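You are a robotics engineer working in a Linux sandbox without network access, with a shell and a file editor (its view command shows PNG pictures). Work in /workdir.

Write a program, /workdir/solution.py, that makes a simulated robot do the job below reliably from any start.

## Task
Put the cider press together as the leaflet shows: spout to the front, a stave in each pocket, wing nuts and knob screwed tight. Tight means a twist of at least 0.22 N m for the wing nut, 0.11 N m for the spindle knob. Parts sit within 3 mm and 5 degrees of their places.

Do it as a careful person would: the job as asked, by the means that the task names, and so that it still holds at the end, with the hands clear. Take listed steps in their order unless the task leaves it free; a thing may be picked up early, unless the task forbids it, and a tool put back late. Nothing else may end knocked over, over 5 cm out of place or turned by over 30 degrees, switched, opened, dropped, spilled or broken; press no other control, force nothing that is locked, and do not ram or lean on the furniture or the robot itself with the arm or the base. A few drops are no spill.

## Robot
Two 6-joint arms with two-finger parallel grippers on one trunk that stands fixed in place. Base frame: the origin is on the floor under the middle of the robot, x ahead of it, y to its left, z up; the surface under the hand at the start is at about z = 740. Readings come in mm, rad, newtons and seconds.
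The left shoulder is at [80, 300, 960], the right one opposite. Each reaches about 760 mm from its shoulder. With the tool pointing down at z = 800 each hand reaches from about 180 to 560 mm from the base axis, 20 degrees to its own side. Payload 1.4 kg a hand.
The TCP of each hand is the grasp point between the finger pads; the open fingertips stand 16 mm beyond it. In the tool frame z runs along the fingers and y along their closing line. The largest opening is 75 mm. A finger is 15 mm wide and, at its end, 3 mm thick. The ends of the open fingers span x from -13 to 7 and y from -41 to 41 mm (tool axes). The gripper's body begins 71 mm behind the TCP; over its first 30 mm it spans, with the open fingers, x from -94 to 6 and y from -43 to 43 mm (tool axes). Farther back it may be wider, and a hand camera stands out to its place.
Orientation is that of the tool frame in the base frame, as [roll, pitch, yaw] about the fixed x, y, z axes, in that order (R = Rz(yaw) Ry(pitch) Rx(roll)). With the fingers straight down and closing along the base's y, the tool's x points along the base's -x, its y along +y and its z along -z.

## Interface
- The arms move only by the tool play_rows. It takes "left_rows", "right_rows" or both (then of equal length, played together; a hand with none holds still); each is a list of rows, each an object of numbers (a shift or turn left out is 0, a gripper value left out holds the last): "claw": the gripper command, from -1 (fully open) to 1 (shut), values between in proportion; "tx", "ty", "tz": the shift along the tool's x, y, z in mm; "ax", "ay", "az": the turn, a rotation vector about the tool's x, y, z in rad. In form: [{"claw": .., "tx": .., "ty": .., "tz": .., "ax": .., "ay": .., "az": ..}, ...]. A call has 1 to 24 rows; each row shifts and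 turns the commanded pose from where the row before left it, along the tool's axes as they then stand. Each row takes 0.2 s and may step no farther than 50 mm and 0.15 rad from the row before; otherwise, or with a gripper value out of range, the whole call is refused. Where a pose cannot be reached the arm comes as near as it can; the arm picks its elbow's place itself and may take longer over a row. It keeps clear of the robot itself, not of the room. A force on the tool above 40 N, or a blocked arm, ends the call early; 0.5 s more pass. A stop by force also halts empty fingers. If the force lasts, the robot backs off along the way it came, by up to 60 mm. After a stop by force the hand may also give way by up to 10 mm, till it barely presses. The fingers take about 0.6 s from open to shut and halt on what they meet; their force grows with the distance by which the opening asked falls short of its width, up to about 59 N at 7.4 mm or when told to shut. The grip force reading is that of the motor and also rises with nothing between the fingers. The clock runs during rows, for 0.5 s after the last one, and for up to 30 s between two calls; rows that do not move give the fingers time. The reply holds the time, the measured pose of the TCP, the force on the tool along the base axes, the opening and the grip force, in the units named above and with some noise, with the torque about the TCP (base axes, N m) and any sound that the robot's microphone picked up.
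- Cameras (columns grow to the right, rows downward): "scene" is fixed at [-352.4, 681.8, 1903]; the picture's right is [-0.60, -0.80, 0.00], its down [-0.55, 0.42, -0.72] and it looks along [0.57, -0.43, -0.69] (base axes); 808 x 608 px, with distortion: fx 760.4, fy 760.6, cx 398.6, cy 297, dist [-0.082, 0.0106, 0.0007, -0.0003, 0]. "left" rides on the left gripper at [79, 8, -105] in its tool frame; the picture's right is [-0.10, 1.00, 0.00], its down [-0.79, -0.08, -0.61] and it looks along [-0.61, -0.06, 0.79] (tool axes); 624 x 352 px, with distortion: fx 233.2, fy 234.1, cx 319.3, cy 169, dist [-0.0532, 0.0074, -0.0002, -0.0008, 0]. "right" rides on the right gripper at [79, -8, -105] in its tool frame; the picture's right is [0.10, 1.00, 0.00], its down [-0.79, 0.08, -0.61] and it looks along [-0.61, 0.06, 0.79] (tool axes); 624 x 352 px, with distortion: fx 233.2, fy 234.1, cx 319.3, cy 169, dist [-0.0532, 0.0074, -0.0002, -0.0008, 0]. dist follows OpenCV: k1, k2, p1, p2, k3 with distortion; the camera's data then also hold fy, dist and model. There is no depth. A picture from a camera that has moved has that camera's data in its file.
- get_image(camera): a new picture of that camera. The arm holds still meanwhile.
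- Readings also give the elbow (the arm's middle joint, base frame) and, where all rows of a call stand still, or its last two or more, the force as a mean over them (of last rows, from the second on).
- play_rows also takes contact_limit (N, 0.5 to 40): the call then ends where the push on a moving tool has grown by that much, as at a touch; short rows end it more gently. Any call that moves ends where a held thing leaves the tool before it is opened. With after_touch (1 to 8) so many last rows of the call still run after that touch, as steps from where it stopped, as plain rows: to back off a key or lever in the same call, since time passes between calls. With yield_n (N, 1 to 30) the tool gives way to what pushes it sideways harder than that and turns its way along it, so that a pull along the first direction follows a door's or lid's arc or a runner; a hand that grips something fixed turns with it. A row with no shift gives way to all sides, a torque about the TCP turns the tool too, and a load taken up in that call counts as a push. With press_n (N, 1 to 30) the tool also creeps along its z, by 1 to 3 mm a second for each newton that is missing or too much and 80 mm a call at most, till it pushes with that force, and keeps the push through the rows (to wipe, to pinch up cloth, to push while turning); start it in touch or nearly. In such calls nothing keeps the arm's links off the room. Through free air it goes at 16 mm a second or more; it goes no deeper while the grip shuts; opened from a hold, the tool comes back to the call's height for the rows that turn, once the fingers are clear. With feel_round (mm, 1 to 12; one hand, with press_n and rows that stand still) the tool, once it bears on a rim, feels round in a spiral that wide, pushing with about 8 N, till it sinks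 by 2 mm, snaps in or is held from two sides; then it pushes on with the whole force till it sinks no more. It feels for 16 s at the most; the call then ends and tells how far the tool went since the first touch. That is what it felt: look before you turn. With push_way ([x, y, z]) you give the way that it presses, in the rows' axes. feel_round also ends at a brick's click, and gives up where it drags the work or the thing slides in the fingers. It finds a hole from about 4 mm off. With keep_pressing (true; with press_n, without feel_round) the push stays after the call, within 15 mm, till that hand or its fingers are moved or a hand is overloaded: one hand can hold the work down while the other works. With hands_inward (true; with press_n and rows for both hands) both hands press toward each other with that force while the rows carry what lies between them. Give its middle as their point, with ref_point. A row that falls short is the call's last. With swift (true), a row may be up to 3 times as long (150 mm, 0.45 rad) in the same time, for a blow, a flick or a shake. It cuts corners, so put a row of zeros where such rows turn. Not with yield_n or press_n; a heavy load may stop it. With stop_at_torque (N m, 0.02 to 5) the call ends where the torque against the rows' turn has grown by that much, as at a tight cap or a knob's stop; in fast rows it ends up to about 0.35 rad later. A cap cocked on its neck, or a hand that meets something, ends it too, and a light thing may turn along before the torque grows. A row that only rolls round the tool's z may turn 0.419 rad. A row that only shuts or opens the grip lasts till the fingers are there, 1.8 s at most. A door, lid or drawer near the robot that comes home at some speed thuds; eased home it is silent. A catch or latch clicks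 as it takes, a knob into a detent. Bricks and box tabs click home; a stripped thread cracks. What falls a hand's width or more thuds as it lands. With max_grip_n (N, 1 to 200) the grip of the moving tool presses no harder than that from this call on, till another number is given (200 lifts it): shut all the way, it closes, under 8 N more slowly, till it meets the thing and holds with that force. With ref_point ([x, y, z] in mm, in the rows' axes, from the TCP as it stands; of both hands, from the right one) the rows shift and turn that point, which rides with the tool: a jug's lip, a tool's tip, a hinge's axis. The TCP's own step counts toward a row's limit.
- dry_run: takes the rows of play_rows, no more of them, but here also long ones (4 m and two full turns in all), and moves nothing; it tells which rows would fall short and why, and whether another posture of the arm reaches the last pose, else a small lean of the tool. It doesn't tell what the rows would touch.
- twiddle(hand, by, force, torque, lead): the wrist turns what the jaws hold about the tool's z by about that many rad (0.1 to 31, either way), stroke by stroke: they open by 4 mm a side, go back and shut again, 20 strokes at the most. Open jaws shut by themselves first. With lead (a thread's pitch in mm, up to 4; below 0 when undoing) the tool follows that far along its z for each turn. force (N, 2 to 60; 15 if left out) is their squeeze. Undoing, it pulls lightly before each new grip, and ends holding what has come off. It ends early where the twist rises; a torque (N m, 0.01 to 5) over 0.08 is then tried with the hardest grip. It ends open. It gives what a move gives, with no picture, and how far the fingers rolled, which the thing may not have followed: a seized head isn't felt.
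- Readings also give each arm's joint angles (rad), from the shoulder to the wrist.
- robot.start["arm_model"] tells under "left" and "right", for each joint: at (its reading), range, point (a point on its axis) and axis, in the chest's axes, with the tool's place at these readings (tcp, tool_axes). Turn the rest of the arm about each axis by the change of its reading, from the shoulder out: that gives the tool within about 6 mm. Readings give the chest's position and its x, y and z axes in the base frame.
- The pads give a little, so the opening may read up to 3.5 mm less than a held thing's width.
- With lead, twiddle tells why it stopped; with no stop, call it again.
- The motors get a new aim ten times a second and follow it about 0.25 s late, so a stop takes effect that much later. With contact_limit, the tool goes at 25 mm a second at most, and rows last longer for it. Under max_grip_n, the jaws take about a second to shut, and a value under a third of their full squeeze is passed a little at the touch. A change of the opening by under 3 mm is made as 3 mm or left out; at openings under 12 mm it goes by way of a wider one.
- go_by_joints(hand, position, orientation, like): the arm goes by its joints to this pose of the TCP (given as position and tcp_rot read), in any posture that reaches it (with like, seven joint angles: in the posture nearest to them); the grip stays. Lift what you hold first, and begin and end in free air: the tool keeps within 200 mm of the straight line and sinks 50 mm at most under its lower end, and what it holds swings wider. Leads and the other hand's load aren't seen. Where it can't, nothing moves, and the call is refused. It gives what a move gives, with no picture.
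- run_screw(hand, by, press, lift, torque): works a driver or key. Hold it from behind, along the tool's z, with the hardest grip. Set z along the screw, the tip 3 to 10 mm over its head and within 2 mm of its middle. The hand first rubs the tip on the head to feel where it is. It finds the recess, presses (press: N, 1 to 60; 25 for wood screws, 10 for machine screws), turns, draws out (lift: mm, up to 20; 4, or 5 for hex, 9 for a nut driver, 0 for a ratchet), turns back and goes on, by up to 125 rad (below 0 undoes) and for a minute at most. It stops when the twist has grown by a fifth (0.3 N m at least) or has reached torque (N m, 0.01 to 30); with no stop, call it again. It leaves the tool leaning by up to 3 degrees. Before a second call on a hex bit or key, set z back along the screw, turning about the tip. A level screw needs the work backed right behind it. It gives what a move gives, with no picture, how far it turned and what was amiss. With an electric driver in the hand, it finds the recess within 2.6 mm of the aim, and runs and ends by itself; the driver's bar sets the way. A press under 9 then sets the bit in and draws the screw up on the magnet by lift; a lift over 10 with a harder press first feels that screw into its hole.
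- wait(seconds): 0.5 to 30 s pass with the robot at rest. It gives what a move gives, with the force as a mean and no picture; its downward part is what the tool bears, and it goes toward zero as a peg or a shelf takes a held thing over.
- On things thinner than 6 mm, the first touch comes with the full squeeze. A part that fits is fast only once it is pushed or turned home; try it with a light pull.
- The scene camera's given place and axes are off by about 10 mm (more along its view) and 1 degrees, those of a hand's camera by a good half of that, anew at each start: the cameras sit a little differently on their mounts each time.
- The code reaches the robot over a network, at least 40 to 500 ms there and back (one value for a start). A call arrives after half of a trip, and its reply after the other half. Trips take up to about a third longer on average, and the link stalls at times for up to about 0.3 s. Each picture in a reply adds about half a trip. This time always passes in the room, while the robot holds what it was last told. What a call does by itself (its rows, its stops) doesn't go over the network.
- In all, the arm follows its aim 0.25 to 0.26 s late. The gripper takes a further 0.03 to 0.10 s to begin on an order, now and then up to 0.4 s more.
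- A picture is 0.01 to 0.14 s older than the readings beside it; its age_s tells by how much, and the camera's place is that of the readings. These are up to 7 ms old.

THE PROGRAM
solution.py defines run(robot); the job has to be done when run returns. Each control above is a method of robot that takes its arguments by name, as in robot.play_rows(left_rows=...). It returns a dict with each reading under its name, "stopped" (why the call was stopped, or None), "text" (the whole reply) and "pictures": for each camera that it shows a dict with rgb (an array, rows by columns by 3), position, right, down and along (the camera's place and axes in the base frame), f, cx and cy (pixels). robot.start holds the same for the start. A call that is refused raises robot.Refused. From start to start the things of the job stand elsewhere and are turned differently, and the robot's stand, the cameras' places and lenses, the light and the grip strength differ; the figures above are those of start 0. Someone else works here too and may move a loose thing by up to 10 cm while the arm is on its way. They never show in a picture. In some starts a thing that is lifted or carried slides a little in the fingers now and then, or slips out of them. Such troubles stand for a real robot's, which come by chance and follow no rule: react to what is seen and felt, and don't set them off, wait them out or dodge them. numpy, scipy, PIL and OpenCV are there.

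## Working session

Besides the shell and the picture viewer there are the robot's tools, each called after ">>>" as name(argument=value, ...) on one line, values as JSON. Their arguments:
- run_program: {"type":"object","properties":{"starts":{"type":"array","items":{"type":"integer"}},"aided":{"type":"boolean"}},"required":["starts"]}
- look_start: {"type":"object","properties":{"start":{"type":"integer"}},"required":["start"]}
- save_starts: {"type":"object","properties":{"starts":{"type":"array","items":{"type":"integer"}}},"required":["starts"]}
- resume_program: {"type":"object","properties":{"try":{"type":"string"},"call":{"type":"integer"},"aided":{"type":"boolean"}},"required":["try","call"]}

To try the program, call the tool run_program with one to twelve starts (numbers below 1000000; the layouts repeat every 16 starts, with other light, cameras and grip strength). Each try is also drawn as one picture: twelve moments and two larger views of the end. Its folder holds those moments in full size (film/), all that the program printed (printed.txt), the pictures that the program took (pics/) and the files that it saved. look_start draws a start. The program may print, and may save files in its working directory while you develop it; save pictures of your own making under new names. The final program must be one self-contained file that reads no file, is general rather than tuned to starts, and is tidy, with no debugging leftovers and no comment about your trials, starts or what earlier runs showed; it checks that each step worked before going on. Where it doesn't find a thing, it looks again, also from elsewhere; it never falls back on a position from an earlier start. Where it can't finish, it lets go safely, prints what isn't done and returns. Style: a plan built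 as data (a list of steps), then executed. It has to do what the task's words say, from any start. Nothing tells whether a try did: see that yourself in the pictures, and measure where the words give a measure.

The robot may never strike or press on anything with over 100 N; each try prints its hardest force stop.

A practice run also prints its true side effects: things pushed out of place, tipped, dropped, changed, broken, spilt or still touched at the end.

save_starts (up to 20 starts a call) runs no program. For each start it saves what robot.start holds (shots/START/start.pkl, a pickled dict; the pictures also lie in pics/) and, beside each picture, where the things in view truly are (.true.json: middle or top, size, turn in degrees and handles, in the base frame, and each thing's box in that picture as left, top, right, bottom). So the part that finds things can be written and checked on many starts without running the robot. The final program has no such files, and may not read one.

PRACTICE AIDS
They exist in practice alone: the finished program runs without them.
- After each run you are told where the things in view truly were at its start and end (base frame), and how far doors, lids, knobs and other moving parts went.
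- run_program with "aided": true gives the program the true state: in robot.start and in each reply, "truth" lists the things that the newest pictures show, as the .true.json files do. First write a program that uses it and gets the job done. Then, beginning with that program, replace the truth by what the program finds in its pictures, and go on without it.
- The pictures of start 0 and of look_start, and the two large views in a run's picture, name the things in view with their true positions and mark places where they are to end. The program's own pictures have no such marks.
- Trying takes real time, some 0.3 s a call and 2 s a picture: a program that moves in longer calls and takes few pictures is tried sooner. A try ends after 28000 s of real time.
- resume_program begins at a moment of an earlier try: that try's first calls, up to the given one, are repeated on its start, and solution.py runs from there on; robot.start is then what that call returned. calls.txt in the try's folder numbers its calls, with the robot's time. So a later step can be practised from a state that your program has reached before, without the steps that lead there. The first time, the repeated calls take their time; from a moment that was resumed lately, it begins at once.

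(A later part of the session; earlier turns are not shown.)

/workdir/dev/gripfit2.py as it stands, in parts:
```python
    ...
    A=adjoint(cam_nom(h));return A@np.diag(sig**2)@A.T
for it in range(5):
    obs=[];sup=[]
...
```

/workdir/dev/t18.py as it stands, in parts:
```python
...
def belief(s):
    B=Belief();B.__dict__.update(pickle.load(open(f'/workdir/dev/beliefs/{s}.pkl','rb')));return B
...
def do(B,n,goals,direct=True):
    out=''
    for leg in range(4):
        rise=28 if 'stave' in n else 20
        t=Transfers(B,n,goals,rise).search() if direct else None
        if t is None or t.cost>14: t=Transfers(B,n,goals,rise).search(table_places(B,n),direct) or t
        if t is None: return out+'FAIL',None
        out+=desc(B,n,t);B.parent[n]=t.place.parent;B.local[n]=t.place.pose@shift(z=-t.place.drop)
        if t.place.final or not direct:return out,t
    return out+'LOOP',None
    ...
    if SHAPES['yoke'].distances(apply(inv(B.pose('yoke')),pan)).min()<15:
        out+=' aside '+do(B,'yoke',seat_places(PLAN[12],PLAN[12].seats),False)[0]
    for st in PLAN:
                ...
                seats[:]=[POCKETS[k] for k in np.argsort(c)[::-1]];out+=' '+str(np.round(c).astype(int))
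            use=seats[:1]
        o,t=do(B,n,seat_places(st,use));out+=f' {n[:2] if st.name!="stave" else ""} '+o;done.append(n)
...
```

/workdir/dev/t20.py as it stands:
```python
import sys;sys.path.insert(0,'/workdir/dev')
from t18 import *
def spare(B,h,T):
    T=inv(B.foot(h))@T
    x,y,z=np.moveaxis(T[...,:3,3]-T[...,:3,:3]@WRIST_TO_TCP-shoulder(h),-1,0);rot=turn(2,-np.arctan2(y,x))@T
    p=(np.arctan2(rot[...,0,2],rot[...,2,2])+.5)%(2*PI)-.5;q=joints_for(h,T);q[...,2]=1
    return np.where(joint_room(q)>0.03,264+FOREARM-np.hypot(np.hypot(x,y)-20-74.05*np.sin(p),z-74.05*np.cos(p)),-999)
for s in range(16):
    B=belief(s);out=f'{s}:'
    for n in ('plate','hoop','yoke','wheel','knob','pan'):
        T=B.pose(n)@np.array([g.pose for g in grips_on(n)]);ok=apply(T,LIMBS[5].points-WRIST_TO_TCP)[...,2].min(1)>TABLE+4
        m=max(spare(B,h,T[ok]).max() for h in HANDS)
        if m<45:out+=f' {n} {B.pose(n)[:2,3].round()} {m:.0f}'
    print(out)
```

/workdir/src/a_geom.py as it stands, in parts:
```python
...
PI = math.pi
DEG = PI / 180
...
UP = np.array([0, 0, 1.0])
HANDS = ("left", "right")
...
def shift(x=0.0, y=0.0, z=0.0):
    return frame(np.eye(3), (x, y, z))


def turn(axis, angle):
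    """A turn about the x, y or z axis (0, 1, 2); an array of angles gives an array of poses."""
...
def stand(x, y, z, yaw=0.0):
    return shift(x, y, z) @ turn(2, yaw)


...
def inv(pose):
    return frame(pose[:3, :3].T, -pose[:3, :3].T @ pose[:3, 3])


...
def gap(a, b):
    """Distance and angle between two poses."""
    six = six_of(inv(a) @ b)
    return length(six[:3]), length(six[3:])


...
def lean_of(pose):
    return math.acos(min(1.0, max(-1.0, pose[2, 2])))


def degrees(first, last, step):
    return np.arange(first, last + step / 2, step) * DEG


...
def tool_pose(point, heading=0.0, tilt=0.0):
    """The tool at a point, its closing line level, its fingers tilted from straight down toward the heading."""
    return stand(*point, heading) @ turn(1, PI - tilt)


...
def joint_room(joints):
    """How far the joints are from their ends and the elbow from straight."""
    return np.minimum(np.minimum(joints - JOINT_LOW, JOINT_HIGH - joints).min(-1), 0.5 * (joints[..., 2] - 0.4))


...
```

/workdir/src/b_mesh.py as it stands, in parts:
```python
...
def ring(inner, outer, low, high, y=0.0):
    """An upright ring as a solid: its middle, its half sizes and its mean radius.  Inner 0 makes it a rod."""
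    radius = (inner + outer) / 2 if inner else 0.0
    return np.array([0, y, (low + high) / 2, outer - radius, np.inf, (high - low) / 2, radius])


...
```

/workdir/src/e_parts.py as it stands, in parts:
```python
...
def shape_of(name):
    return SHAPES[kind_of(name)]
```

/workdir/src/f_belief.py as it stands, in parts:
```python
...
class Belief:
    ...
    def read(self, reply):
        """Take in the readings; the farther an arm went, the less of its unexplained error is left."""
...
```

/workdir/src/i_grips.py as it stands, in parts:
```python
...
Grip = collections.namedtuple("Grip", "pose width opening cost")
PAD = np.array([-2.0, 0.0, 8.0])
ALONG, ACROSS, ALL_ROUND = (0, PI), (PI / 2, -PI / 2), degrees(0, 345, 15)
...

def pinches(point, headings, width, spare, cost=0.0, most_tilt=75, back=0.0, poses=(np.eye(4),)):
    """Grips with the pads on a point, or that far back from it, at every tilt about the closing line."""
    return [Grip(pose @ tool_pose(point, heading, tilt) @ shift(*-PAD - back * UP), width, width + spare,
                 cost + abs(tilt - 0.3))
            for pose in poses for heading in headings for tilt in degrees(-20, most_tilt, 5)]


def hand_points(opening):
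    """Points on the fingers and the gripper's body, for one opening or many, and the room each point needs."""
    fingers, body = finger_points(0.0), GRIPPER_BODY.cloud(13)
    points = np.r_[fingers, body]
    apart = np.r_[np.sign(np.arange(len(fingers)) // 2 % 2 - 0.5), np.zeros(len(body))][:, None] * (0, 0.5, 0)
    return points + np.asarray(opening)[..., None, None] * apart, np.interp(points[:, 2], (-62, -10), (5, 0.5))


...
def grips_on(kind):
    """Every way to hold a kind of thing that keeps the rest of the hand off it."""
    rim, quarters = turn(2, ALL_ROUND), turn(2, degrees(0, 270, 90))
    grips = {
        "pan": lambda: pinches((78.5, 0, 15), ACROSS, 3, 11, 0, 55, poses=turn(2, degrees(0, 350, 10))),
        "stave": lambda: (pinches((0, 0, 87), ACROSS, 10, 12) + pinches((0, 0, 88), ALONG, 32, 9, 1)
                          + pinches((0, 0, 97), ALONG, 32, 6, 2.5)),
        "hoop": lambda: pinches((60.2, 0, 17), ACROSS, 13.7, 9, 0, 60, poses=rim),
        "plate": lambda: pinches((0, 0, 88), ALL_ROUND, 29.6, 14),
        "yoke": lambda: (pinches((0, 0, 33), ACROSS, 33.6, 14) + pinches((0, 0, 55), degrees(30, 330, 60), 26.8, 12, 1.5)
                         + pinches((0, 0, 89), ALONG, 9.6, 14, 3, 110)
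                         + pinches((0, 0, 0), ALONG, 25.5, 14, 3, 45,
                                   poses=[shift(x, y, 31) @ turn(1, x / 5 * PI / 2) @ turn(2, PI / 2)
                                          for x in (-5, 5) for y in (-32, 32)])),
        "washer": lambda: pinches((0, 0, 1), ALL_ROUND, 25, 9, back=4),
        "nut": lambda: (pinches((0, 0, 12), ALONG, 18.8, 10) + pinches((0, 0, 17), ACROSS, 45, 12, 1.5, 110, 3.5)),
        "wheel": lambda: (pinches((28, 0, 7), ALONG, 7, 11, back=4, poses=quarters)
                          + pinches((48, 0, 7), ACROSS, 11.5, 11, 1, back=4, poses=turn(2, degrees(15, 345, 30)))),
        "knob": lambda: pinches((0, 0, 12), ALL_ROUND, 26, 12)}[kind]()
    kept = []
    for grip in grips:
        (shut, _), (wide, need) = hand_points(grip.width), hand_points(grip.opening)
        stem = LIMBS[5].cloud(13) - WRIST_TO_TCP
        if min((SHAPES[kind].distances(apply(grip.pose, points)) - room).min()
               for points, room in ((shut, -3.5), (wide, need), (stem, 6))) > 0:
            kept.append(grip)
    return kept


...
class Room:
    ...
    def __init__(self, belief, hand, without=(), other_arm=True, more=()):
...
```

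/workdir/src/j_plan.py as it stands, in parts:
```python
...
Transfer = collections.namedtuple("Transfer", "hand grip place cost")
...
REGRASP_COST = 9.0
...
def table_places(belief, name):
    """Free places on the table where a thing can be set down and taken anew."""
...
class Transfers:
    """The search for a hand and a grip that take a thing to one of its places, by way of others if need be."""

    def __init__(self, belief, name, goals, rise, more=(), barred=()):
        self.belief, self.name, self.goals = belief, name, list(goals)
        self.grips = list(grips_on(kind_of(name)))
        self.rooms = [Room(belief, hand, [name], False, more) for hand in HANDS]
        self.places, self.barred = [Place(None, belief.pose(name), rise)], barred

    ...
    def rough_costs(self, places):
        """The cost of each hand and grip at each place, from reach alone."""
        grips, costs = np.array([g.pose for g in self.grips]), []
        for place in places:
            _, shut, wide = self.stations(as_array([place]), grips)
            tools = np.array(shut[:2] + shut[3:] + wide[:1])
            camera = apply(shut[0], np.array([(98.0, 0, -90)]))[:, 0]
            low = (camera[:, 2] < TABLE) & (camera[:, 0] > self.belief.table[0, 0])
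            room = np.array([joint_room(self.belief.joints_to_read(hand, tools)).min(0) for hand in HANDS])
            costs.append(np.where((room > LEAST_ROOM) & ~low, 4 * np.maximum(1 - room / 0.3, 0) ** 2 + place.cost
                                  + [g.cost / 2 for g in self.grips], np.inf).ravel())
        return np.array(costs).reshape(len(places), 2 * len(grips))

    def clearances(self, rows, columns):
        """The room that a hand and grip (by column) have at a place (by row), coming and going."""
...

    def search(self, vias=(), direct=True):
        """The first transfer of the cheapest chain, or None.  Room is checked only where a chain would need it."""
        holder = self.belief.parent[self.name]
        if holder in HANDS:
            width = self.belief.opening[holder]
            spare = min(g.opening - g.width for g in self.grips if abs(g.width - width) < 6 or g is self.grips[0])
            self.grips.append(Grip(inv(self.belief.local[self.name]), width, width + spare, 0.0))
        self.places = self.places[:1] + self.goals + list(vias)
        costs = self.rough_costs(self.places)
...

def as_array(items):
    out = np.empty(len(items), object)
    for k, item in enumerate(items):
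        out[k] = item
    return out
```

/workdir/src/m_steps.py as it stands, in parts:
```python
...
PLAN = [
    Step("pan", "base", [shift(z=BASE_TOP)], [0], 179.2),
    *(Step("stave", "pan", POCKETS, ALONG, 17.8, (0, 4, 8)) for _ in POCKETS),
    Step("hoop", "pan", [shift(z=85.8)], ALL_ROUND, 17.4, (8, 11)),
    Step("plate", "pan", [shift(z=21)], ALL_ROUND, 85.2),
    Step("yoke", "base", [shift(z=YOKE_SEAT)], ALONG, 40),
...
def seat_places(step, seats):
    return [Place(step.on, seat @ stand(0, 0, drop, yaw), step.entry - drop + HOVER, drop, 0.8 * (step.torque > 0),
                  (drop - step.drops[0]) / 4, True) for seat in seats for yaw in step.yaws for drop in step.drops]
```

```bash
cd /workdir; python - <<'E'
s=open('src/i_grips.py').read()
a=s.index("def pinches");b=s.index("def hand_points")
s=s[:a]+'''def pinches(point, headings, width, spare, cost=0.0, tilts=(-20, 75), back=0.0, poses=(np.eye(4),), askew=(0,)):
    """Grips with the pads on a point, or that far back from it, at every tilt about the closing line.

    Askew ones meet the thing's faces at an angle, which gives some more reach.
    """
    return [Grip(pose @ stand(*point, heading) @ turn(0, lean * DEG) @ tool_pose((0, 0, 0), 0, tilt)
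                 @ shift(*-PAD - back * UP), width, width + spare + abs(lean) / 4,
                 cost + min(abs(tilt - 0.3), 1) + (6 + abs(lean) / 4 if lean else 0))
            for pose in poses for heading in headings for lean in askew for tilt in degrees(*tilts, 10 if lean else 5)]


'''+s[b:]
a=s.index('    rim, quarters');b=s.index("    kept = []")
s=s[:a]+'''    rim, half = turn(2, ALL_ROUND), turn(2, np.array(ALONG))
    grips = {
        "pan": lambda: pinches((78.5, 0, 15), ACROSS, 3, 11, 0, (-20, 55), poses=turn(2, degrees(0, 350, 10))),
        "stave": lambda: [
            *pinches((0, 0, 87), ACROSS, 10, 12), *pinches((0, 0, 88), ALONG, 32, 9, 1),
            *pinches((0, 0, 93), ACROSS, 10, 8, 2, back=3), *pinches((0, 0, 94), ALONG, 32, 6, 3, back=3),
            *pinches((0, 7, 93), ACROSS, 10, 8, 2.5, back=3, poses=half)],
        "hoop": lambda: [*pinches((60.2, 0, 17), ACROSS, 13.7, 9, 0, (0, 55), poses=rim),
                         *pinches((60.2, 0, 15), [PI / 2], 13.7, 9, 0, (20, 50), poses=rim, askew=(12, 24)),
                         *pinches((60.2, 0, 15), [-PI / 2], 13.7, 9, 0, (20, 50), poses=rim, askew=(-12, -24))],
        "plate": lambda: [*pinches((0, 0, 88), ALL_ROUND, 29.6, 14, 0, (0, 70)),
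                          *pinches((0, 0, 93), degrees(0, 352.5, 7.5), 29.6, 14, 3, (70, 80), 3)],
        "yoke": lambda: [
            *(grip for y in (0, 35, 65, 90) for grip in pinches((0, y, 33), ACROSS, 33.6, 14, (y / 30) ** 2,
                                                                poses=half[:1 + (y > 0)])),
            *pinches((0, 0, 55), degrees(30, 330, 60), 26.8, 12, 1.5, (10, 75)),
            *pinches((0, 0, 89), ALONG, 9.6, 14, 4, (10, 110)), *pinches((0, 0, 7), ALONG, 14.4, 14, 6, (-150, -90)),
            *pinches((0, 0, 7), ALONG, 14.4, 14, 6, (90, 150)),
            *pinches((0, 0, 0), ALONG, 25.5, 14, 3, (-20, 60), poses=[
                shift(4 * side, y, 31) @ turn(1, side * PI / 2) @ turn(2, PI / 2) for side in (-1, 1) for y in (-32, 32)])],
        "washer": lambda: pinches((0, 0, 1), ALL_ROUND, 25, 9, 0, (0, 70), 4),
        "nut": lambda: [*pinches((0, 0, 12), ALONG, 18.8, 10), *pinches((0, 0, 17), ACROSS, 45, 12, 1.5, (-110, 110), 3.5)],
        "wheel": lambda: [*pinches((30, 0, 7), ALONG, 7, 11, 0, (0, 65), 4, rim[::6]),
                          *pinches((48, 0, 7), ACROSS, 11.5, 11, 1, (0, 65), 4, rim),
                          *pinches((48, 0, 7), [PI / 2], 11.5, 11, 0, (20, 50), 4, rim, (12, 24)),
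                          *pinches((48, 0, 7), [-PI / 2], 11.5, 11, 0, (20, 50), 4, rim, (-12, -24))],
        "knob": lambda: pinches((0, 0, 12), ALL_ROUND, 26, 12, 0, (0, 70))}[kind]()
'''+s[b:]
open('src/i_grips.py','w').write(s)

s=open('src/a_geom.py').read()
s=s.replace("0.5 * (joints[..., 2] - 0.4))","0.45 * (joints[..., 2] - 0.3))")
open('src/a_geom.py','w').write(s)

s=open('src/j_plan.py').read()
a=s.index("    def search(self");b=s.index("def as_array")
s=s[:a]+'''    def search(self, vias=()):
        """The first transfer of the cheapest chain, or None.  Room is checked only where a chain would need it."""
        holder = self.belief.parent[self.name]
        if holder in HANDS:
            self.grips = self.grips * bool(vias) + [self.held._replace(pose=inv(self.belief.local[self.name]))]
        self.places = self.places[:1] + self.goals + list(vias)
        costs, rows = self.rough_costs(self.places), np.arange(len(self.places))
        costs[1 + len(self.goals):] += REGRASP_COST / 2
        checked, goals = np.isinf(costs), (rows > 0) & (rows <= len(self.goals))
        if holder in HANDS:
            costs[0], checked[0] = np.inf, True
            costs[0, (HANDS.index(holder) + 1) * len(self.grips) - 1] = 0.1
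        for hand, pose in self.barred:
            gaps = np.array([gap(pose, grip.pose) for grip in self.grips])
            costs[0].reshape(2, -1)[HANDS.index(hand), (gaps < (12, 0.15)).all(1)] += 5
        for attempt in range(150):
            weights = costs + 0.1 * attempt * ~checked
            (come, come_grips), (go, go_grips) = chain_costs(weights, rows == 0), chain_costs(weights, goals)
            if np.isinf(go[0]):
                return None
            chain, row = [], 0
            while not goals[row]:
                column = (weights[row] + go_grips).argmin()
                chain += [(row, column), ((weights[:, column] + go).argmin(), column)]
                row = chain[-1][0]
            if all(checked[entry] for entry in chain):
                side, k = divmod(chain[0][1], len(self.grips))
                return Transfer(HANDS[side], self.grips[k], self.places[chain[1][0]], go[0])
            through = weights + np.minimum(come[:, None] + go_grips, go[:, None] + come_grips)
            through[checked] = np.inf
            picks = {entry for entry in chain if not checked[entry]}
            for part in (rows[:1], rows[goals], rows[1 + len(self.goals):]):
                flat = through[part].ravel()
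                near = np.flatnonzero(flat < go[0] + 3)
                picks |= {(part[k // costs.shape[1]], k % costs.shape[1]) for k in near[np.argsort(flat[near])[:40]]}
            entries = tuple(np.array(list(picks)).T)
            clear = np.maximum(self.clearances(*entries), 1e-9)
            costs[entries] += np.where(clear > 1e-9, 4 / (1 + clear) + 1.5 * np.maximum(1 - clear / 10, 0), np.inf)
            checked[entries] = True
        return None


def chain_costs(weights, ends):
    """The cheapest chain of places (rows) and grips (columns) from each place and each grip to one of the ends."""
    places = np.where(ends, 0.0, np.inf)
    for _ in range(4):
        grips = (weights + places[:, None]).min(0)
        places = np.minimum(places, (weights + grips).min(1))
    return places, grips


'''+s[b:]
s=s.replace("def __init__(self, belief, name, goals, rise, more=(), barred=()):\n        self.belief, self.name, self.goals = belief, name, list(goals)","def __init__(self, belief, name, goals, rise, more=(), barred=(), held=None):\n        self.belief, self.name, self.goals, self.held = belief, name, list(goals), held")
s=s.replace("+ [g.cost / 2 for g in self.grips]","+ [g.cost / 2 + 0.05 for g in self.grips]")
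open('src/j_plan.py','w').write(s)

s=open('dev/t18.py').read()
s=s.replace("""        t=Transfers(B,n,goals,rise).search() if direct else None
        if t is None or t.cost>14: t=Transfers(B,n,goals,rise).search(table_places(B,n),direct) or t
""","""        t=Transfers(B,n,goals,rise).search()
        if t is None or t.cost>14: t=Transfers(B,n,goals,rise).search(table_places(B,n)) or t
""").replace("if t.place.final or not direct:","if any(t.place is g for g in goals):")
s=s.replace("do(B,'yoke',seat_places(PLAN[12],PLAN[12].seats),False)","do(B,'yoke',[p._replace(cost=p.cost+3*abs(p.pose[0,1])+5*lean_of(p.pose)) for p in table_places(B,'yoke')])").replace("range(4):","range(5):")
a=s.index("                c=[]");b=s.index("            use=seats[:1]")
s=s[:a]+"                seats[:]=pocket_order(B,n,st)\n"+s[b:]
open('dev/t18.py','w').write(s)
E
cat >> src/m_steps.py <<'E'


def pocket_order(belief, stave, step):
    """The order of the pockets that leaves the fingers the most room beside the staves already standing."""
    count, costs = len(step.seats), {}
    standing = [(shape_of(stave), belief.pose(step.on) @ seat) for seat in step.seats]
    for k, (before, after) in itertools.product(range(count), ((1, 1), (1, 0), (0, 1), (0, 0))):
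        costs[k, before, after] = costs.get((k, 1, 1), np.inf)
        if costs[k, before, after] > 4:
            empty = {k, k if before else (k - 1) % count, k if after else (k + 1) % count}
            found = Transfers(belief, stave, seat_places(step, step.seats[k:k + 1]), 28,
                              [item for i, item in enumerate(standing) if i not in empty]).search()
            costs[k, before, after] = found.cost if found else 100
    # Each flag says that a pocket is filled after the next one round the ring.
    later = min((flags for flags in itertools.product((0, 1), repeat=count) if 0 < sum(flags) < count),
                key=lambda flags: sum(costs[k, 1 - flags[k - 1], flags[k]] ** 2 for k in range(count)))
    order = []
    while len(order) < count:
        ready = [k for k in range(count) if k not in order and (later[k - 1] or (k - 1) % count in order)
                 and (not later[k] or (k + 1) % count in order)]
        order.append(max(ready, key=lambda k: standing[k][1][0, 3]))
    return [step.seats[k] for k in order]
E
python dev/t20.py | grep '\['; (timeout 550 python dev/t18.py 0 1 4 > /tmp/o1 2>&1 & timeout 550 python dev/t18.py 5 6 7 >/tmp/o2 2>&1; wait); cat /tmp/o1 /tmp/o2
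```

```text
1: yoke [643.  -3.] 8
4: hoop [767. 157.] 11
5: plate [802. 489.] 5 wheel [ 732. -150.] 24 knob [ 702. -325.] 27
0: pa rw3t25/25c4  lw32t25/25c2  lw10t25/25c7  lw32t5/5c5d4  lw10t15/15c7d8  lw32t15/15c3  lw10t55/55c10d8  lw10t40/40c1  lw10t9/10c3  lw10t20/20c2 ho lw14t10/10c5 pl lw30t20/20c1 yo lw27t61/65c4 wa lw25t20/20c7 wa rw25t25/25c6 nu lw19t20/20c5 nu rw19t20/20c6 wh rw12t25/25c7 kn rw26t35/35c4 53s
1: pa rw3t15/15c3  rw32t25/25c2  lw32t10/10c7d8  lw10t20/20c7d8  lw32t20/20c5  FAIL  FAIL  lw10t40/40c1  lw10t10/10c4  lw10t20/20c2 ho lw14t15/15c5 pl lw30t25/25c1 yo FAIL wa rw25t15/15c6 wa FAIL nu rw19t20/20c5 nu lw45t5/85c5 wh rw12t25/25c6 kn rw26t35/35c4 59s
4: aside rw10t62/65c9> pa rw3t25/25c3  rw32t35/35c2  rw32t50/50c2  FAIL  lw10t60/60c6  lw10t70/70c6  lw10t50/50c2  lw10t40/40c1  rw32t60/60c10d8  lw10t30/30c3 ho FAIL pl lw30t45/45c1 yo rw27t45/45c3 wa rw25t25/25c6 wa lw25t35/35c8 nu rw45t30/30c2 nu rw45t6/95c7 wh rw7t20/20c26>rw12t30/30c8 kn rw26t45/45c4 38s
5: aside FAIL pa FAIL  lw32t40/40c7  FAIL  FAIL  lw10t70/70c3  lw10t70/70c3  lw32t20/20c2  lw10t35/35c4  lw10t25/25c3  lw10t35/35c3 ho lw14t45/45c8 pl lw30t80/80c8 yo FAIL wa lw25t35/35c8 wa lw25t45/45c9 nu lw45t40/40c3 nu rw45t1/95c6 wh FAIL kn rw26t45/45c21>lw26t50/50c4 35s
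6: aside FAIL pa rw3t45/45c4  lw32t25/25c2  lw10t35/35c2  lw32t5/5c4  lw10t15/15c7d8  lw10t40/40c1  lw10t40/40c1  lw10t60/60c8d8  lw10t10/10c1  lw10t20/20c2 ho lw14t0/0c4 pl lw30t25/25c1 yo FAIL wa lw25t15/15c6 wa rw25t30/30c7 nu lw45t20/20c3 nu rw45t35/60c5 wh FAIL kn lw26t30/30c4 59s
7: aside lw27t32/35c3> pa lw3t40/40c4  lw32t0/0c2  lw10t0/0c7  lw10t10/10c6d4  lw10t5/5c2  lw32t0/0c2  lw10t5/5c4  lw10t5/5c5  lw10t30/30c1  lw10t20/20c2 ho lw14t15/15c5 pl lw30t15/15c1 yo lw27t35/35c2 wa lw25t25/25c9 wa lw25t35/35c8 nu lw45t2/0c20>lw45t35/55c4 nu lw45t8/85c5 wh lw7t25/25c9 kn rw26t45/45c6 51s
```

```bash
cd /workdir; ls; wc -l src/*.py dev/*.py; ls runs | tail -5
```

```text
dev
pics
runs
shots
solution.py
src
start0
view
   181 src/a_geom.py
   138 src/b_mesh.py
    83 src/c_hand.py
   198 src/d_vision.py
    94 src/e_parts.py
   184 src/f_belief.py
    51 src/g_colour.py
   211 src/h_sight.py
   116 src/i_grips.py
   147 src/j_plan.py
   103 src/k_paths.py
    47 src/m_steps.py
    73 dev/ba.py
    34 dev/ba1.py
    20 dev/ba2.py
     3 dev/data.py
    15 dev/err1.py
    28 dev/err2.py
    22 dev/err3.py
    11 dev/fr1.py
    81 dev/gripfit.py
    95 dev/gripfit2.py
    91 dev/gripfit3.py
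    16 dev/kin0.py
    98 dev/lib0.py
     7 dev/load.py
    55 dev/models.py
    14 dev/sheet.py
     7 dev/showlog.py
     5 dev/t1.py
    31 dev/t10.py
    31 dev/t11.py
    15 dev/t12.py
    14 dev/t13.py
    25 dev/t14.py
    21 dev/t15.py
    20 dev/t16.py
    16 dev/t17.py
    37 dev/t18.py
    11 dev/t19.py
     6 dev/t2.py
    14 dev/t20.py
     8 dev/t3.py
     6 dev/t4.py
    13 dev/t5.py
     8 dev/t6.py
    22 dev/t7.py
    14 dev/t8.py
     5 dev/t9.py
    31 dev/viz.py
    12 dev/zoom.py
  2588 total
009_start9
010_start13
010_start14
010_start15
010_start26
```

```bash
cd /workdir; cat src/a_geom.py src/b_mesh.py src/c_hand.py
```

```text
"""Put the cider press together with two soft arms.

The arms are not where their readings say, so one Kalman filter holds the arms' errors, the cameras'
mounts and the pose of every part, and each picture updates it by fitting the parts' edges.  Grasps and
paths are searched for reach and clearance, and every step is checked before the next one begins.
Lengths are in mm, angles in rad.
"""
import collections
import functools
import itertools
import math

import cv2
import numpy as np
from scipy.sparse.csgraph import dijkstra
from scipy.spatial.transform import Rotation

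# ---------------------------------------------------------------- poses

PI = math.pi
DEG = PI / 180
TABLE = 740.0
UP = np.array([0, 0, 1.0])
HANDS = ("left", "right")
SIDE = {"left": 1, "right": -1}
OTHER = {"left": "right", "right": "left"}


def frame(rot, pos):
    out = np.eye(4)
    out[:3, :3], out[:3, 3] = rot, pos
    return out


def shift(x=0.0, y=0.0, z=0.0):
    return frame(np.eye(3), (x, y, z))


def turn(axis, angle):
    """A turn about the x, y or z axis (0, 1, 2); an array of angles gives an array of poses."""
    out, i, j = np.zeros(np.shape(angle) + (4, 4)), (axis + 1) % 3, (axis + 2) % 3
    out[..., axis, axis] = out[..., 3, 3] = 1
    out[..., i, i] = out[..., j, j] = np.cos(angle)
    out[..., j, i] = np.sin(angle)
    out[..., i, j] = -out[..., j, i]
    return out


def stand(x, y, z, yaw=0.0):
    return shift(x, y, z) @ turn(2, yaw)


def moved(poses, by):
    """Poses shifted along the base's axes."""
    out = np.array(poses)
    out[..., :3, 3] += by
    return out


def inv(pose):
    return frame(pose[:3, :3].T, -pose[:3, :3].T @ pose[:3, 3])


def apply(pose, points):
    """Points carried by a pose, or by each of an array of poses."""
    if pose.ndim > 2:
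        return points @ pose[..., :3, :3].swapaxes(-1, -2) + pose[..., None, :3, 3]
    return np.asarray(points, float) @ pose[:3, :3].T + pose[:3, 3]


def step_of(six):
    """The pose that a shift and a rotation vector make."""
    return frame(cv2.Rodrigues(np.array(six[3:], float))[0], six[:3])


def six_of(pose):
    return np.r_[pose[:3, 3], Rotation.from_matrix(pose[:3, :3]).as_rotvec()]


def adjoint(pose):
    (x, y, z), rot, out = pose[:3, 3], pose[:3, :3], np.zeros((6, 6))
    out[:3, :3] = out[3:, 3:] = rot
    out[:3, 3:] = np.array([[0, -z, y], [z, 0, -x], [-y, x, 0]]) @ rot
    return out


def blend(a, b, part):
    """The pose that part of the way from a to b."""
    return a @ step_of(six_of(inv(a) @ b) * part)


def gap(a, b):
    """Distance and angle between two poses."""
    six = six_of(inv(a) @ b)
    return length(six[:3]), length(six[3:])


def length(vector):
    return float(np.linalg.norm(vector))


def unit(vectors):
    return vectors / np.maximum(np.linalg.norm(vectors, axis=-1, keepdims=True), 1e-9)


def wrap(angle, period=2 * PI):
    return (angle + period / 2) % period - period / 2


def yaw_of(pose):
    return math.atan2(pose[1, 0] - pose[0, 1], pose[0, 0] + pose[1, 1])


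def lean_of(pose):
    return math.acos(min(1.0, max(-1.0, pose[2, 2])))


def degrees(first, last, step):
    return np.arange(first, last + step / 2, step) * DEG


def spread(mm, deg):
    """Covariance of a pose from its standard deviations, each one number or three."""
    return np.diag(np.r_[np.broadcast_to(mm, 3), np.broadcast_to(deg, 3) * DEG] ** 2)


def tool_pose(point, heading=0.0, tilt=0.0):
    """The tool at a point, its closing line level, its fingers tilted from straight down toward the heading."""
    return stand(*point, heading) @ turn(1, PI - tilt)


# ---------------------------------------------------------------- the arms

JOINT_LOW = np.array([-2.58, -1.536, 0.035, -1.536, -1.536, -2.059])
JOINT_HIGH = np.array([2.58, 2.059, 3.054, 1.536, 1.536, 2.059])
JOINT_AXES = (2, 1, 1, 1, 0, 2)
JOINT_STEPS = (shift(), shift(20), shift(0, 0, 264), shift(-60, 0, 245), shift(0, 0, 74.05), shift())
WRIST_TO_TCP = np.array([44, 0, 166.3])
FOREARM, FOREARM_BEND = math.hypot(60, 245), math.atan2(60, 245)


def shoulder(hand):
    return np.array([60.0, 300.0 * SIDE[hand], 960.0])


def tool_read(reply, hand):
    return frame(Rotation.from_euler("xyz", reply[hand + "_tcp_rot"]).as_matrix(), reply[hand + "_position"])


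def links(hand, joints):
    """The frames of the six links and of the tool."""
    pose, out = shift(*shoulder(hand)), []
    for k, (axis, step) in enumerate(zip(JOINT_AXES, JOINT_STEPS)):
        pose = pose @ step @ turn(axis, joints[..., k])
        out.append(pose)
    return out + [pose @ shift(*WRIST_TO_TCP)]


def joints_for(hand, poses):
    """The joint angles that put the tool at a pose, or at each of many; too far off, the elbow comes out straight."""
    x, y, z = np.moveaxis(poses[..., :3, 3] - poses[..., :3, :3] @ WRIST_TO_TCP - shoulder(hand), -1, 0)
    swing = np.arctan2(y, x)
    rot = turn(2, -swing) @ poses
    pitch = (np.arctan2(rot[..., 0, 2], rot[..., 2, 2]) + 0.5) % (2 * PI) - 0.5
    out, up = np.hypot(x, y) - 20 - 74.05 * np.sin(pitch), z - 74.05 * np.cos(pitch)
    bend = np.arccos(np.clip((out * out + up * up - 264 ** 2 - FOREARM ** 2) / (2 * 264 * FOREARM), -1, 1))
    lift = np.arctan2(out, up) - np.arctan2(FOREARM * np.sin(bend), 264 + FOREARM * np.cos(bend))
    elbow = bend + FOREARM_BEND
    return np.stack([swing, lift, elbow, pitch - lift - elbow, np.arcsin(np.clip(-rot[..., 1, 2], -1, 1)),
                     np.arctan2(rot[..., 1, 0], rot[..., 1, 1])], -1)


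def joint_room(joints):
    """How far the joints are from their ends and the elbow from straight."""
    return np.minimum(np.minimum(joints - JOINT_LOW, JOINT_HIGH - joints).min(-1), 0.45 * (joints[..., 2] - 0.3))


def joint_twists(frames):
    """The twist, in the base frame, that each joint gives the tool (6 by 6)."""
    axes = np.array([f[:3, axis] for f, axis in zip(frames, JOINT_AXES)])
    return np.c_[np.cross([f[:3, 3] for f in frames[:6]], axes), axes].T
# ---------------------------------------------------------------- meshes


def prism(outline, low, high, stuff, pose=None):
    """A convex outline, counter-clockwise, drawn up from low to high."""
    n = len(outline)
    points = np.array([(x, y, z) for z in (low, high) for x, y in outline], float)
    faces = [list(range(n))[::-1], list(range(n, 2 * n))]
    faces += [[i, (i + 1) % n, n + (i + 1) % n, n + i] for i in range(n)]
    return (points if pose is None else apply(pose, points)), faces, stuff


def block(xs, ys, zs, stuff, pose=None):
    return prism([(xs[0], ys[0]), (xs[1], ys[0]), (xs[1], ys[1]), (xs[0], ys[1])], *zs, stuff, pose)


def lathe(profile, stuff, pose=None, n=32, hollow=False, notch=0.0):
    """A profile of (radius, z), from the foot up the outside, spun about z.

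    A hollow one's profile is a closed loop; a notch leaves twice that angle open toward -x.
    """
    angles = np.linspace(-PI + notch, PI - notch, n, endpoint=notch > 0)
    points = np.array([(r * math.cos(a), r * math.sin(a), z) for r, z in profile for a in angles])
    m = len(profile)
    faces = [[k * n + i, k * n + (i + 1) % n, (k + 1) % m * n + (i + 1) % n, (k + 1) % m * n + i]
             for k in range(m if hollow else m - 1) for i in range(n - 1 if notch else n)]
    if not hollow:
        faces += [list(range(n))[::-1], list(range((m - 1) * n, m * n))]
    if notch:
        faces += [[k * n for k in range(m)], [k * n + n - 1 for k in range(m)][::-1]]
    return (points if pose is None else apply(pose, points)), faces, stuff


def tube(inner, outer, low, high, stuff, pose=None, n=32, notch=0.0):
    return lathe([(inner, low), (outer, low), (outer, high), (inner, high)], stuff, pose, n, True, notch)


def polygon(sides, apothem, yaw=0.0):
    radius = apothem / math.cos(PI / sides)
    return [(radius * math.cos(a), radius * math.sin(a)) for a in yaw + (np.arange(sides) + 0.5) * 2 * PI / sides]


def circle(radius, pose, n=20):
    """The rim of a hole, as pairs of points."""
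    rim = apply(pose, [(x, y, 0) for x, y in polygon(n, radius * (1 + math.cos(PI / n)) / 2)])
    return list(zip(rim, np.roll(rim, -1, 0)))


def box(xs, ys, zs):
    """A solid for clearances: its middle, its half sizes and no radius."""
    return np.r_[np.mean([xs, ys, zs], 1), np.ptp([xs, ys, zs], axis=1) / 2, -1]


def ring(inner, outer, low, high, y=0.0):
    """An upright ring as a solid: its middle, its half sizes and its mean radius.  Inner 0 makes it a rod."""
    radius = (inner + outer) / 2 if inner else 0.0
    return np.array([0, y, (low + high) / 2, outer - radius, np.inf, (high - low) / 2, radius])


class Shape:
    """A mesh with its edges, marks drawn on it, and the boxes and rings that stand for it in clearances."""

    def __init__(self, pieces, marks=(), solids=()):
        self.pieces, self.marks, self.solids = pieces, marks, np.reshape(solids, (-1, 7))
        points, triangles, normals, sides, self.faces, self.stuffs, facing = [], [], [], {}, [], [], []
        for own, faces, stuff in pieces:
            first = len(points)
            points += list(own)
            for face in faces:
                corners = own[face]
                normal = unit(np.cross(corners, np.roll(corners, -1, 0)).sum(0))
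                face = [first + i for i in face]
                for a, b in zip(face, face[1:] + face[:1]):
                    sides.setdefault((min(a, b), max(a, b)), []).append(normal)
                for b, c in zip(face[1:], face[2:]):
                    triangles.append((face[0], b, c))
                    normals.append(normal)
                self.faces.append(np.array(face))
                self.stuffs.append(stuff)
                facing.append(np.r_[corners.mean(0), normal])
        for a, b in marks:
            sides[len(points), len(points) + 1] = [np.zeros(3)] * 2
            points += [a, b]
        self.points = np.array(points, float)
        self.triangles, self.normals = self.points[np.array(triangles, int).reshape(-1, 3)], np.reshape(normals, (-1, 3))
        self.face_middles, self.face_normals = np.split(np.reshape(facing, (-1, 6)), 2, 1)
        self.edges = np.array(list(sides))
        self.edge_normals = np.array([pair[:2] for pair in sides.values()])
        self.creased = (self.edge_normals[:, 0] * self.edge_normals[:, 1]).sum(1) < 0.8
        self.middle = (self.points.min(0) + self.points.max(0)) / 2
        self.radius = np.linalg.norm(self.points - self.middle, axis=1).max()

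    @functools.lru_cache(None)
    def cloud(self, spacing=7):
        """Points all over the surface."""
        found = []
        for corners in self.triangles:
            n = math.ceil(np.linalg.norm(corners - np.roll(corners, 1, 0), axis=1).max() / spacing * 2)
            found.append(np.array([(i, j, n - i - j) for i in range(n + 1) for j in range(n + 1 - i)]) @ corners / n)
        found = np.vstack(found)
        found = found[np.argsort(-np.linalg.norm(found - self.middle, axis=1))]
        return found[np.unique(np.floor(found / spacing), axis=0, return_index=True)[1]]

    def distances(self, points):
        """How far points in the shape's frame are from its solids; negative inside."""
        local = points[:, None] - self.solids[:, :3]
        round_ = self.solids[:, 6] >= 0
        local[:, round_, 0] = np.hypot(local[:, round_, 0], local[:, round_, 1]) - self.solids[round_, 6]
        beyond = np.abs(local) - self.solids[:, 3:6]
        return (np.linalg.norm(np.maximum(beyond, 0), axis=2) + np.minimum(beyond.max(2), 0)).min(1)

    def outline(self, eye):
        """Which edges could show from a point, and the outward direction of those on the silhouette."""
        sight = eye - self.points[self.edges[:, 0]]
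        facing = (self.edge_normals * sight[:, None]).sum(2) >= 0
        rim = facing[:, 0] != facing[:, 1]
        shown = np.flatnonzero(rim | (self.creased & facing[:, 0]))
        return shown, self.edge_normals[shown].sum(1) * rim[shown, None]

    def hides(self, eye, points, slack=0.6):
        """Which points lie behind the shape's surface, seen from a point."""
        rays, out = points - eye, np.zeros(len(points), bool)
        far, way = np.linalg.norm(rays, axis=1), self.middle - eye
        rays = rays / far[:, None]
        along = np.clip(rays @ way, 0, far)
        near = np.flatnonzero(np.linalg.norm(rays * along[:, None] - way, axis=1) < self.radius)
        if len(near) and len(self.triangles):
            corners = self.triangles - eye
            depth = (corners[:, 0] * self.normals).sum(1)
            front = depth < 0
            corners, rays = corners[front], rays[near].astype(np.float32)
            inside = np.ones((len(near), len(corners)), bool)
            for k in range(3):
                inside &= rays @ unit(np.cross(corners[:, k], corners[:, k - 1])).T.astype(np.float32) >= -1e-7
            ray, face = np.nonzero(inside)
            behind = far[near][ray] * (rays[ray] * self.normals[front][face]).sum(1) - depth[front][face]
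            out[near[ray[behind < -slack]]] = True
        return out
# ---------------------------------------------------------------- the gripper

# Lines that a hand's camera sees on its own open gripper (the right one; the left one is its mirror image).
GRIPPER_LINES = (
    ((5.9, -40.6, 12.8), (6.5, -44.8, -13.3), (5.5, -61.2, -50.0), (3.8, -62.5, -67.6)),
    ((3.9, -37.8, 15.5), (-7.9, -37.3, 12.9), (-44.6, -39.35, -28.5)),
    ((5.8, 40.6, 12.9), (6.2, 44.8, -12.6), (6.3, 62.4, -54.7), (6.15, 62.45, -62.7), (-33.8, 61.9, -63.0)),
    ((3.4, 37.85, 15.8), (-7.6, 37.3, 13.3), (-56.2, 40.4, -40.8)),
    ((6.65, -27.1, -64.7), (6.6, -6.5, -64.65)), ((3.05, -2.15, -65.0), (5.65, -2.75, -74.3)),
    ((1.2, -63.0, -69.6), (-37.2, -63.1, -69.5)), ((6.15, 62.45, -62.7), (4.0, 44.4, -61.7)),
    ((-1.1, -0.9, -71.0), (-1.0, 17.5, -71.05)), ((6.4, -23.2, -81.15), (6.35, 22.2, -81.1)),
    ((6.35, -23.2, -77.75), (7.2, 22.4, -78.25)))
FULL_OPENING = 75.0
FINGERTIP = 16.0


def gripper_wire(hand):
    lines = [np.array(line) * (1, -SIDE[hand], 1) for line in GRIPPER_LINES]
    return Shape([], [pair for line in lines for pair in zip(line, line[1:])])


def camera_mount(hand):
    """Where a hand's camera is meant to sit in the tool's frame."""
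    along = unit(np.array([-0.609, -0.0605 * SIDE[hand], 0.791]))
    right = unit(np.cross(along, (0, 0, 1.0)))
    return frame(np.c_[right, np.cross(along, right), along], (79, 7.8 * SIDE[hand], -105))


def slab(sections, stuff):
    """A solid through level rectangles, each given as z, (x from, to), (y from, to)."""
    points = np.array([(xs[i], ys[j], z) for z, xs, ys in sections for i, j in ((0, 0), (1, 0), (1, 1), (0, 1))], float)
    last = 4 * len(sections) - 4
    faces = [[3, 2, 1, 0], [last, last + 1, last + 2, last + 3]]
    for k, i in itertools.product(range(0, last, 4), range(4)):
        a, b = k + i, k + (i + 1) % 4
        faces += [[a, b, b + 4], [a, b + 4, a + 4]]
    return points, faces, stuff


# A finger from root to tip: z, how far back it reaches in x, and its thickness.  Its front is at x = 6.3.
FINGER = ((-70, -93, 25.5), (-53, -93, 25), (-44, -62, 21), (-13, -31, 7.5), (13, -8, 3), (16, -4, 2.5))


@functools.lru_cache(None)
def gripper_shape(opening, grow=0.0):
    """The fingers, the body and the camera, grown all round by a margin."""
    pieces = [block((-94, 7 + grow), (-44 - grow, 44 + grow), (-101, -62 + grow), "black")]
    for sign in (-1, 1):
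        pieces.append(slab([(z + grow * (z > 0), (back - grow, 6.3 + grow),
                             sorted((sign * (opening / 2 - grow), sign * (opening / 2 + thick + grow))))
                            for z, back, thick in FINGER], "black"))
    solids = [box((-94, 7), (-44, 44), (-101, -62))]
    solids += [box((back, 6.3), (-opening / 2 - thick, opening / 2 + thick), (z, below[0]))
               for (z, back, thick), below in zip(FINGER, FINGER[1:])]
    return Shape(pieces, solids=solids)


def boxes(stuff, *ranges):
    return Shape([block(*r, stuff) for r in ranges], solids=[box(*r) for r in ranges])


GRIPPER_BODY = boxes("black", ((-94, 7), (-44, 44), (-101, -62)))
# The upper arm, the forearm, the wrist and the hand's stem with its camera, by the link that carries each.
LIMBS = {1: boxes("black", ((-36, 36), (-42, 42), (-36, 300))),
         2: boxes("black", ((-92, 36), (-38, 38), (-36, 70)), ((-88, -30), (-30, 30), (70, 275))),
         3: boxes("black", ((-80, 36), (-36, 36), (-32, 106))),
         5: boxes("black", ((-32, 32), (-32, 32), (20, 66)), ((32, 108), (-14, 14), (44, 66)),
                  ((106, 142), (-24, 24), (40, 76)))}
# The robot's own slab and mast.
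TRUNK = boxes("black", ((-100, 155), (-440, 440), (840, 896)), ((-85, 15), (-45, 45), (896, 1500)))


@functools.lru_cache(None)
def finger_points(opening):
    """Points on the outlines and faces of both fingers, dense toward the tips."""
    zs, backs, thicks = np.transpose(FINGER)
    points = []
    for z in (16, 14.5, 13, 10, 7, 3, -2, -7, -13, -20, -28, -36, -44, -53, -62, -70):
        back, thick = np.interp(z, zs, backs), np.interp(z, zs, thicks)
        front = np.interp(z, (13, 16), (6.3, 4))
        for x in np.linspace(back, front, math.ceil((front - back) / (4 if z > 0 else 10)) + 1):
            points += [(x, sign * (opening / 2 + y), z) for sign in (-1, 1) for y in (0, thick)]
    return np.array(points)
```

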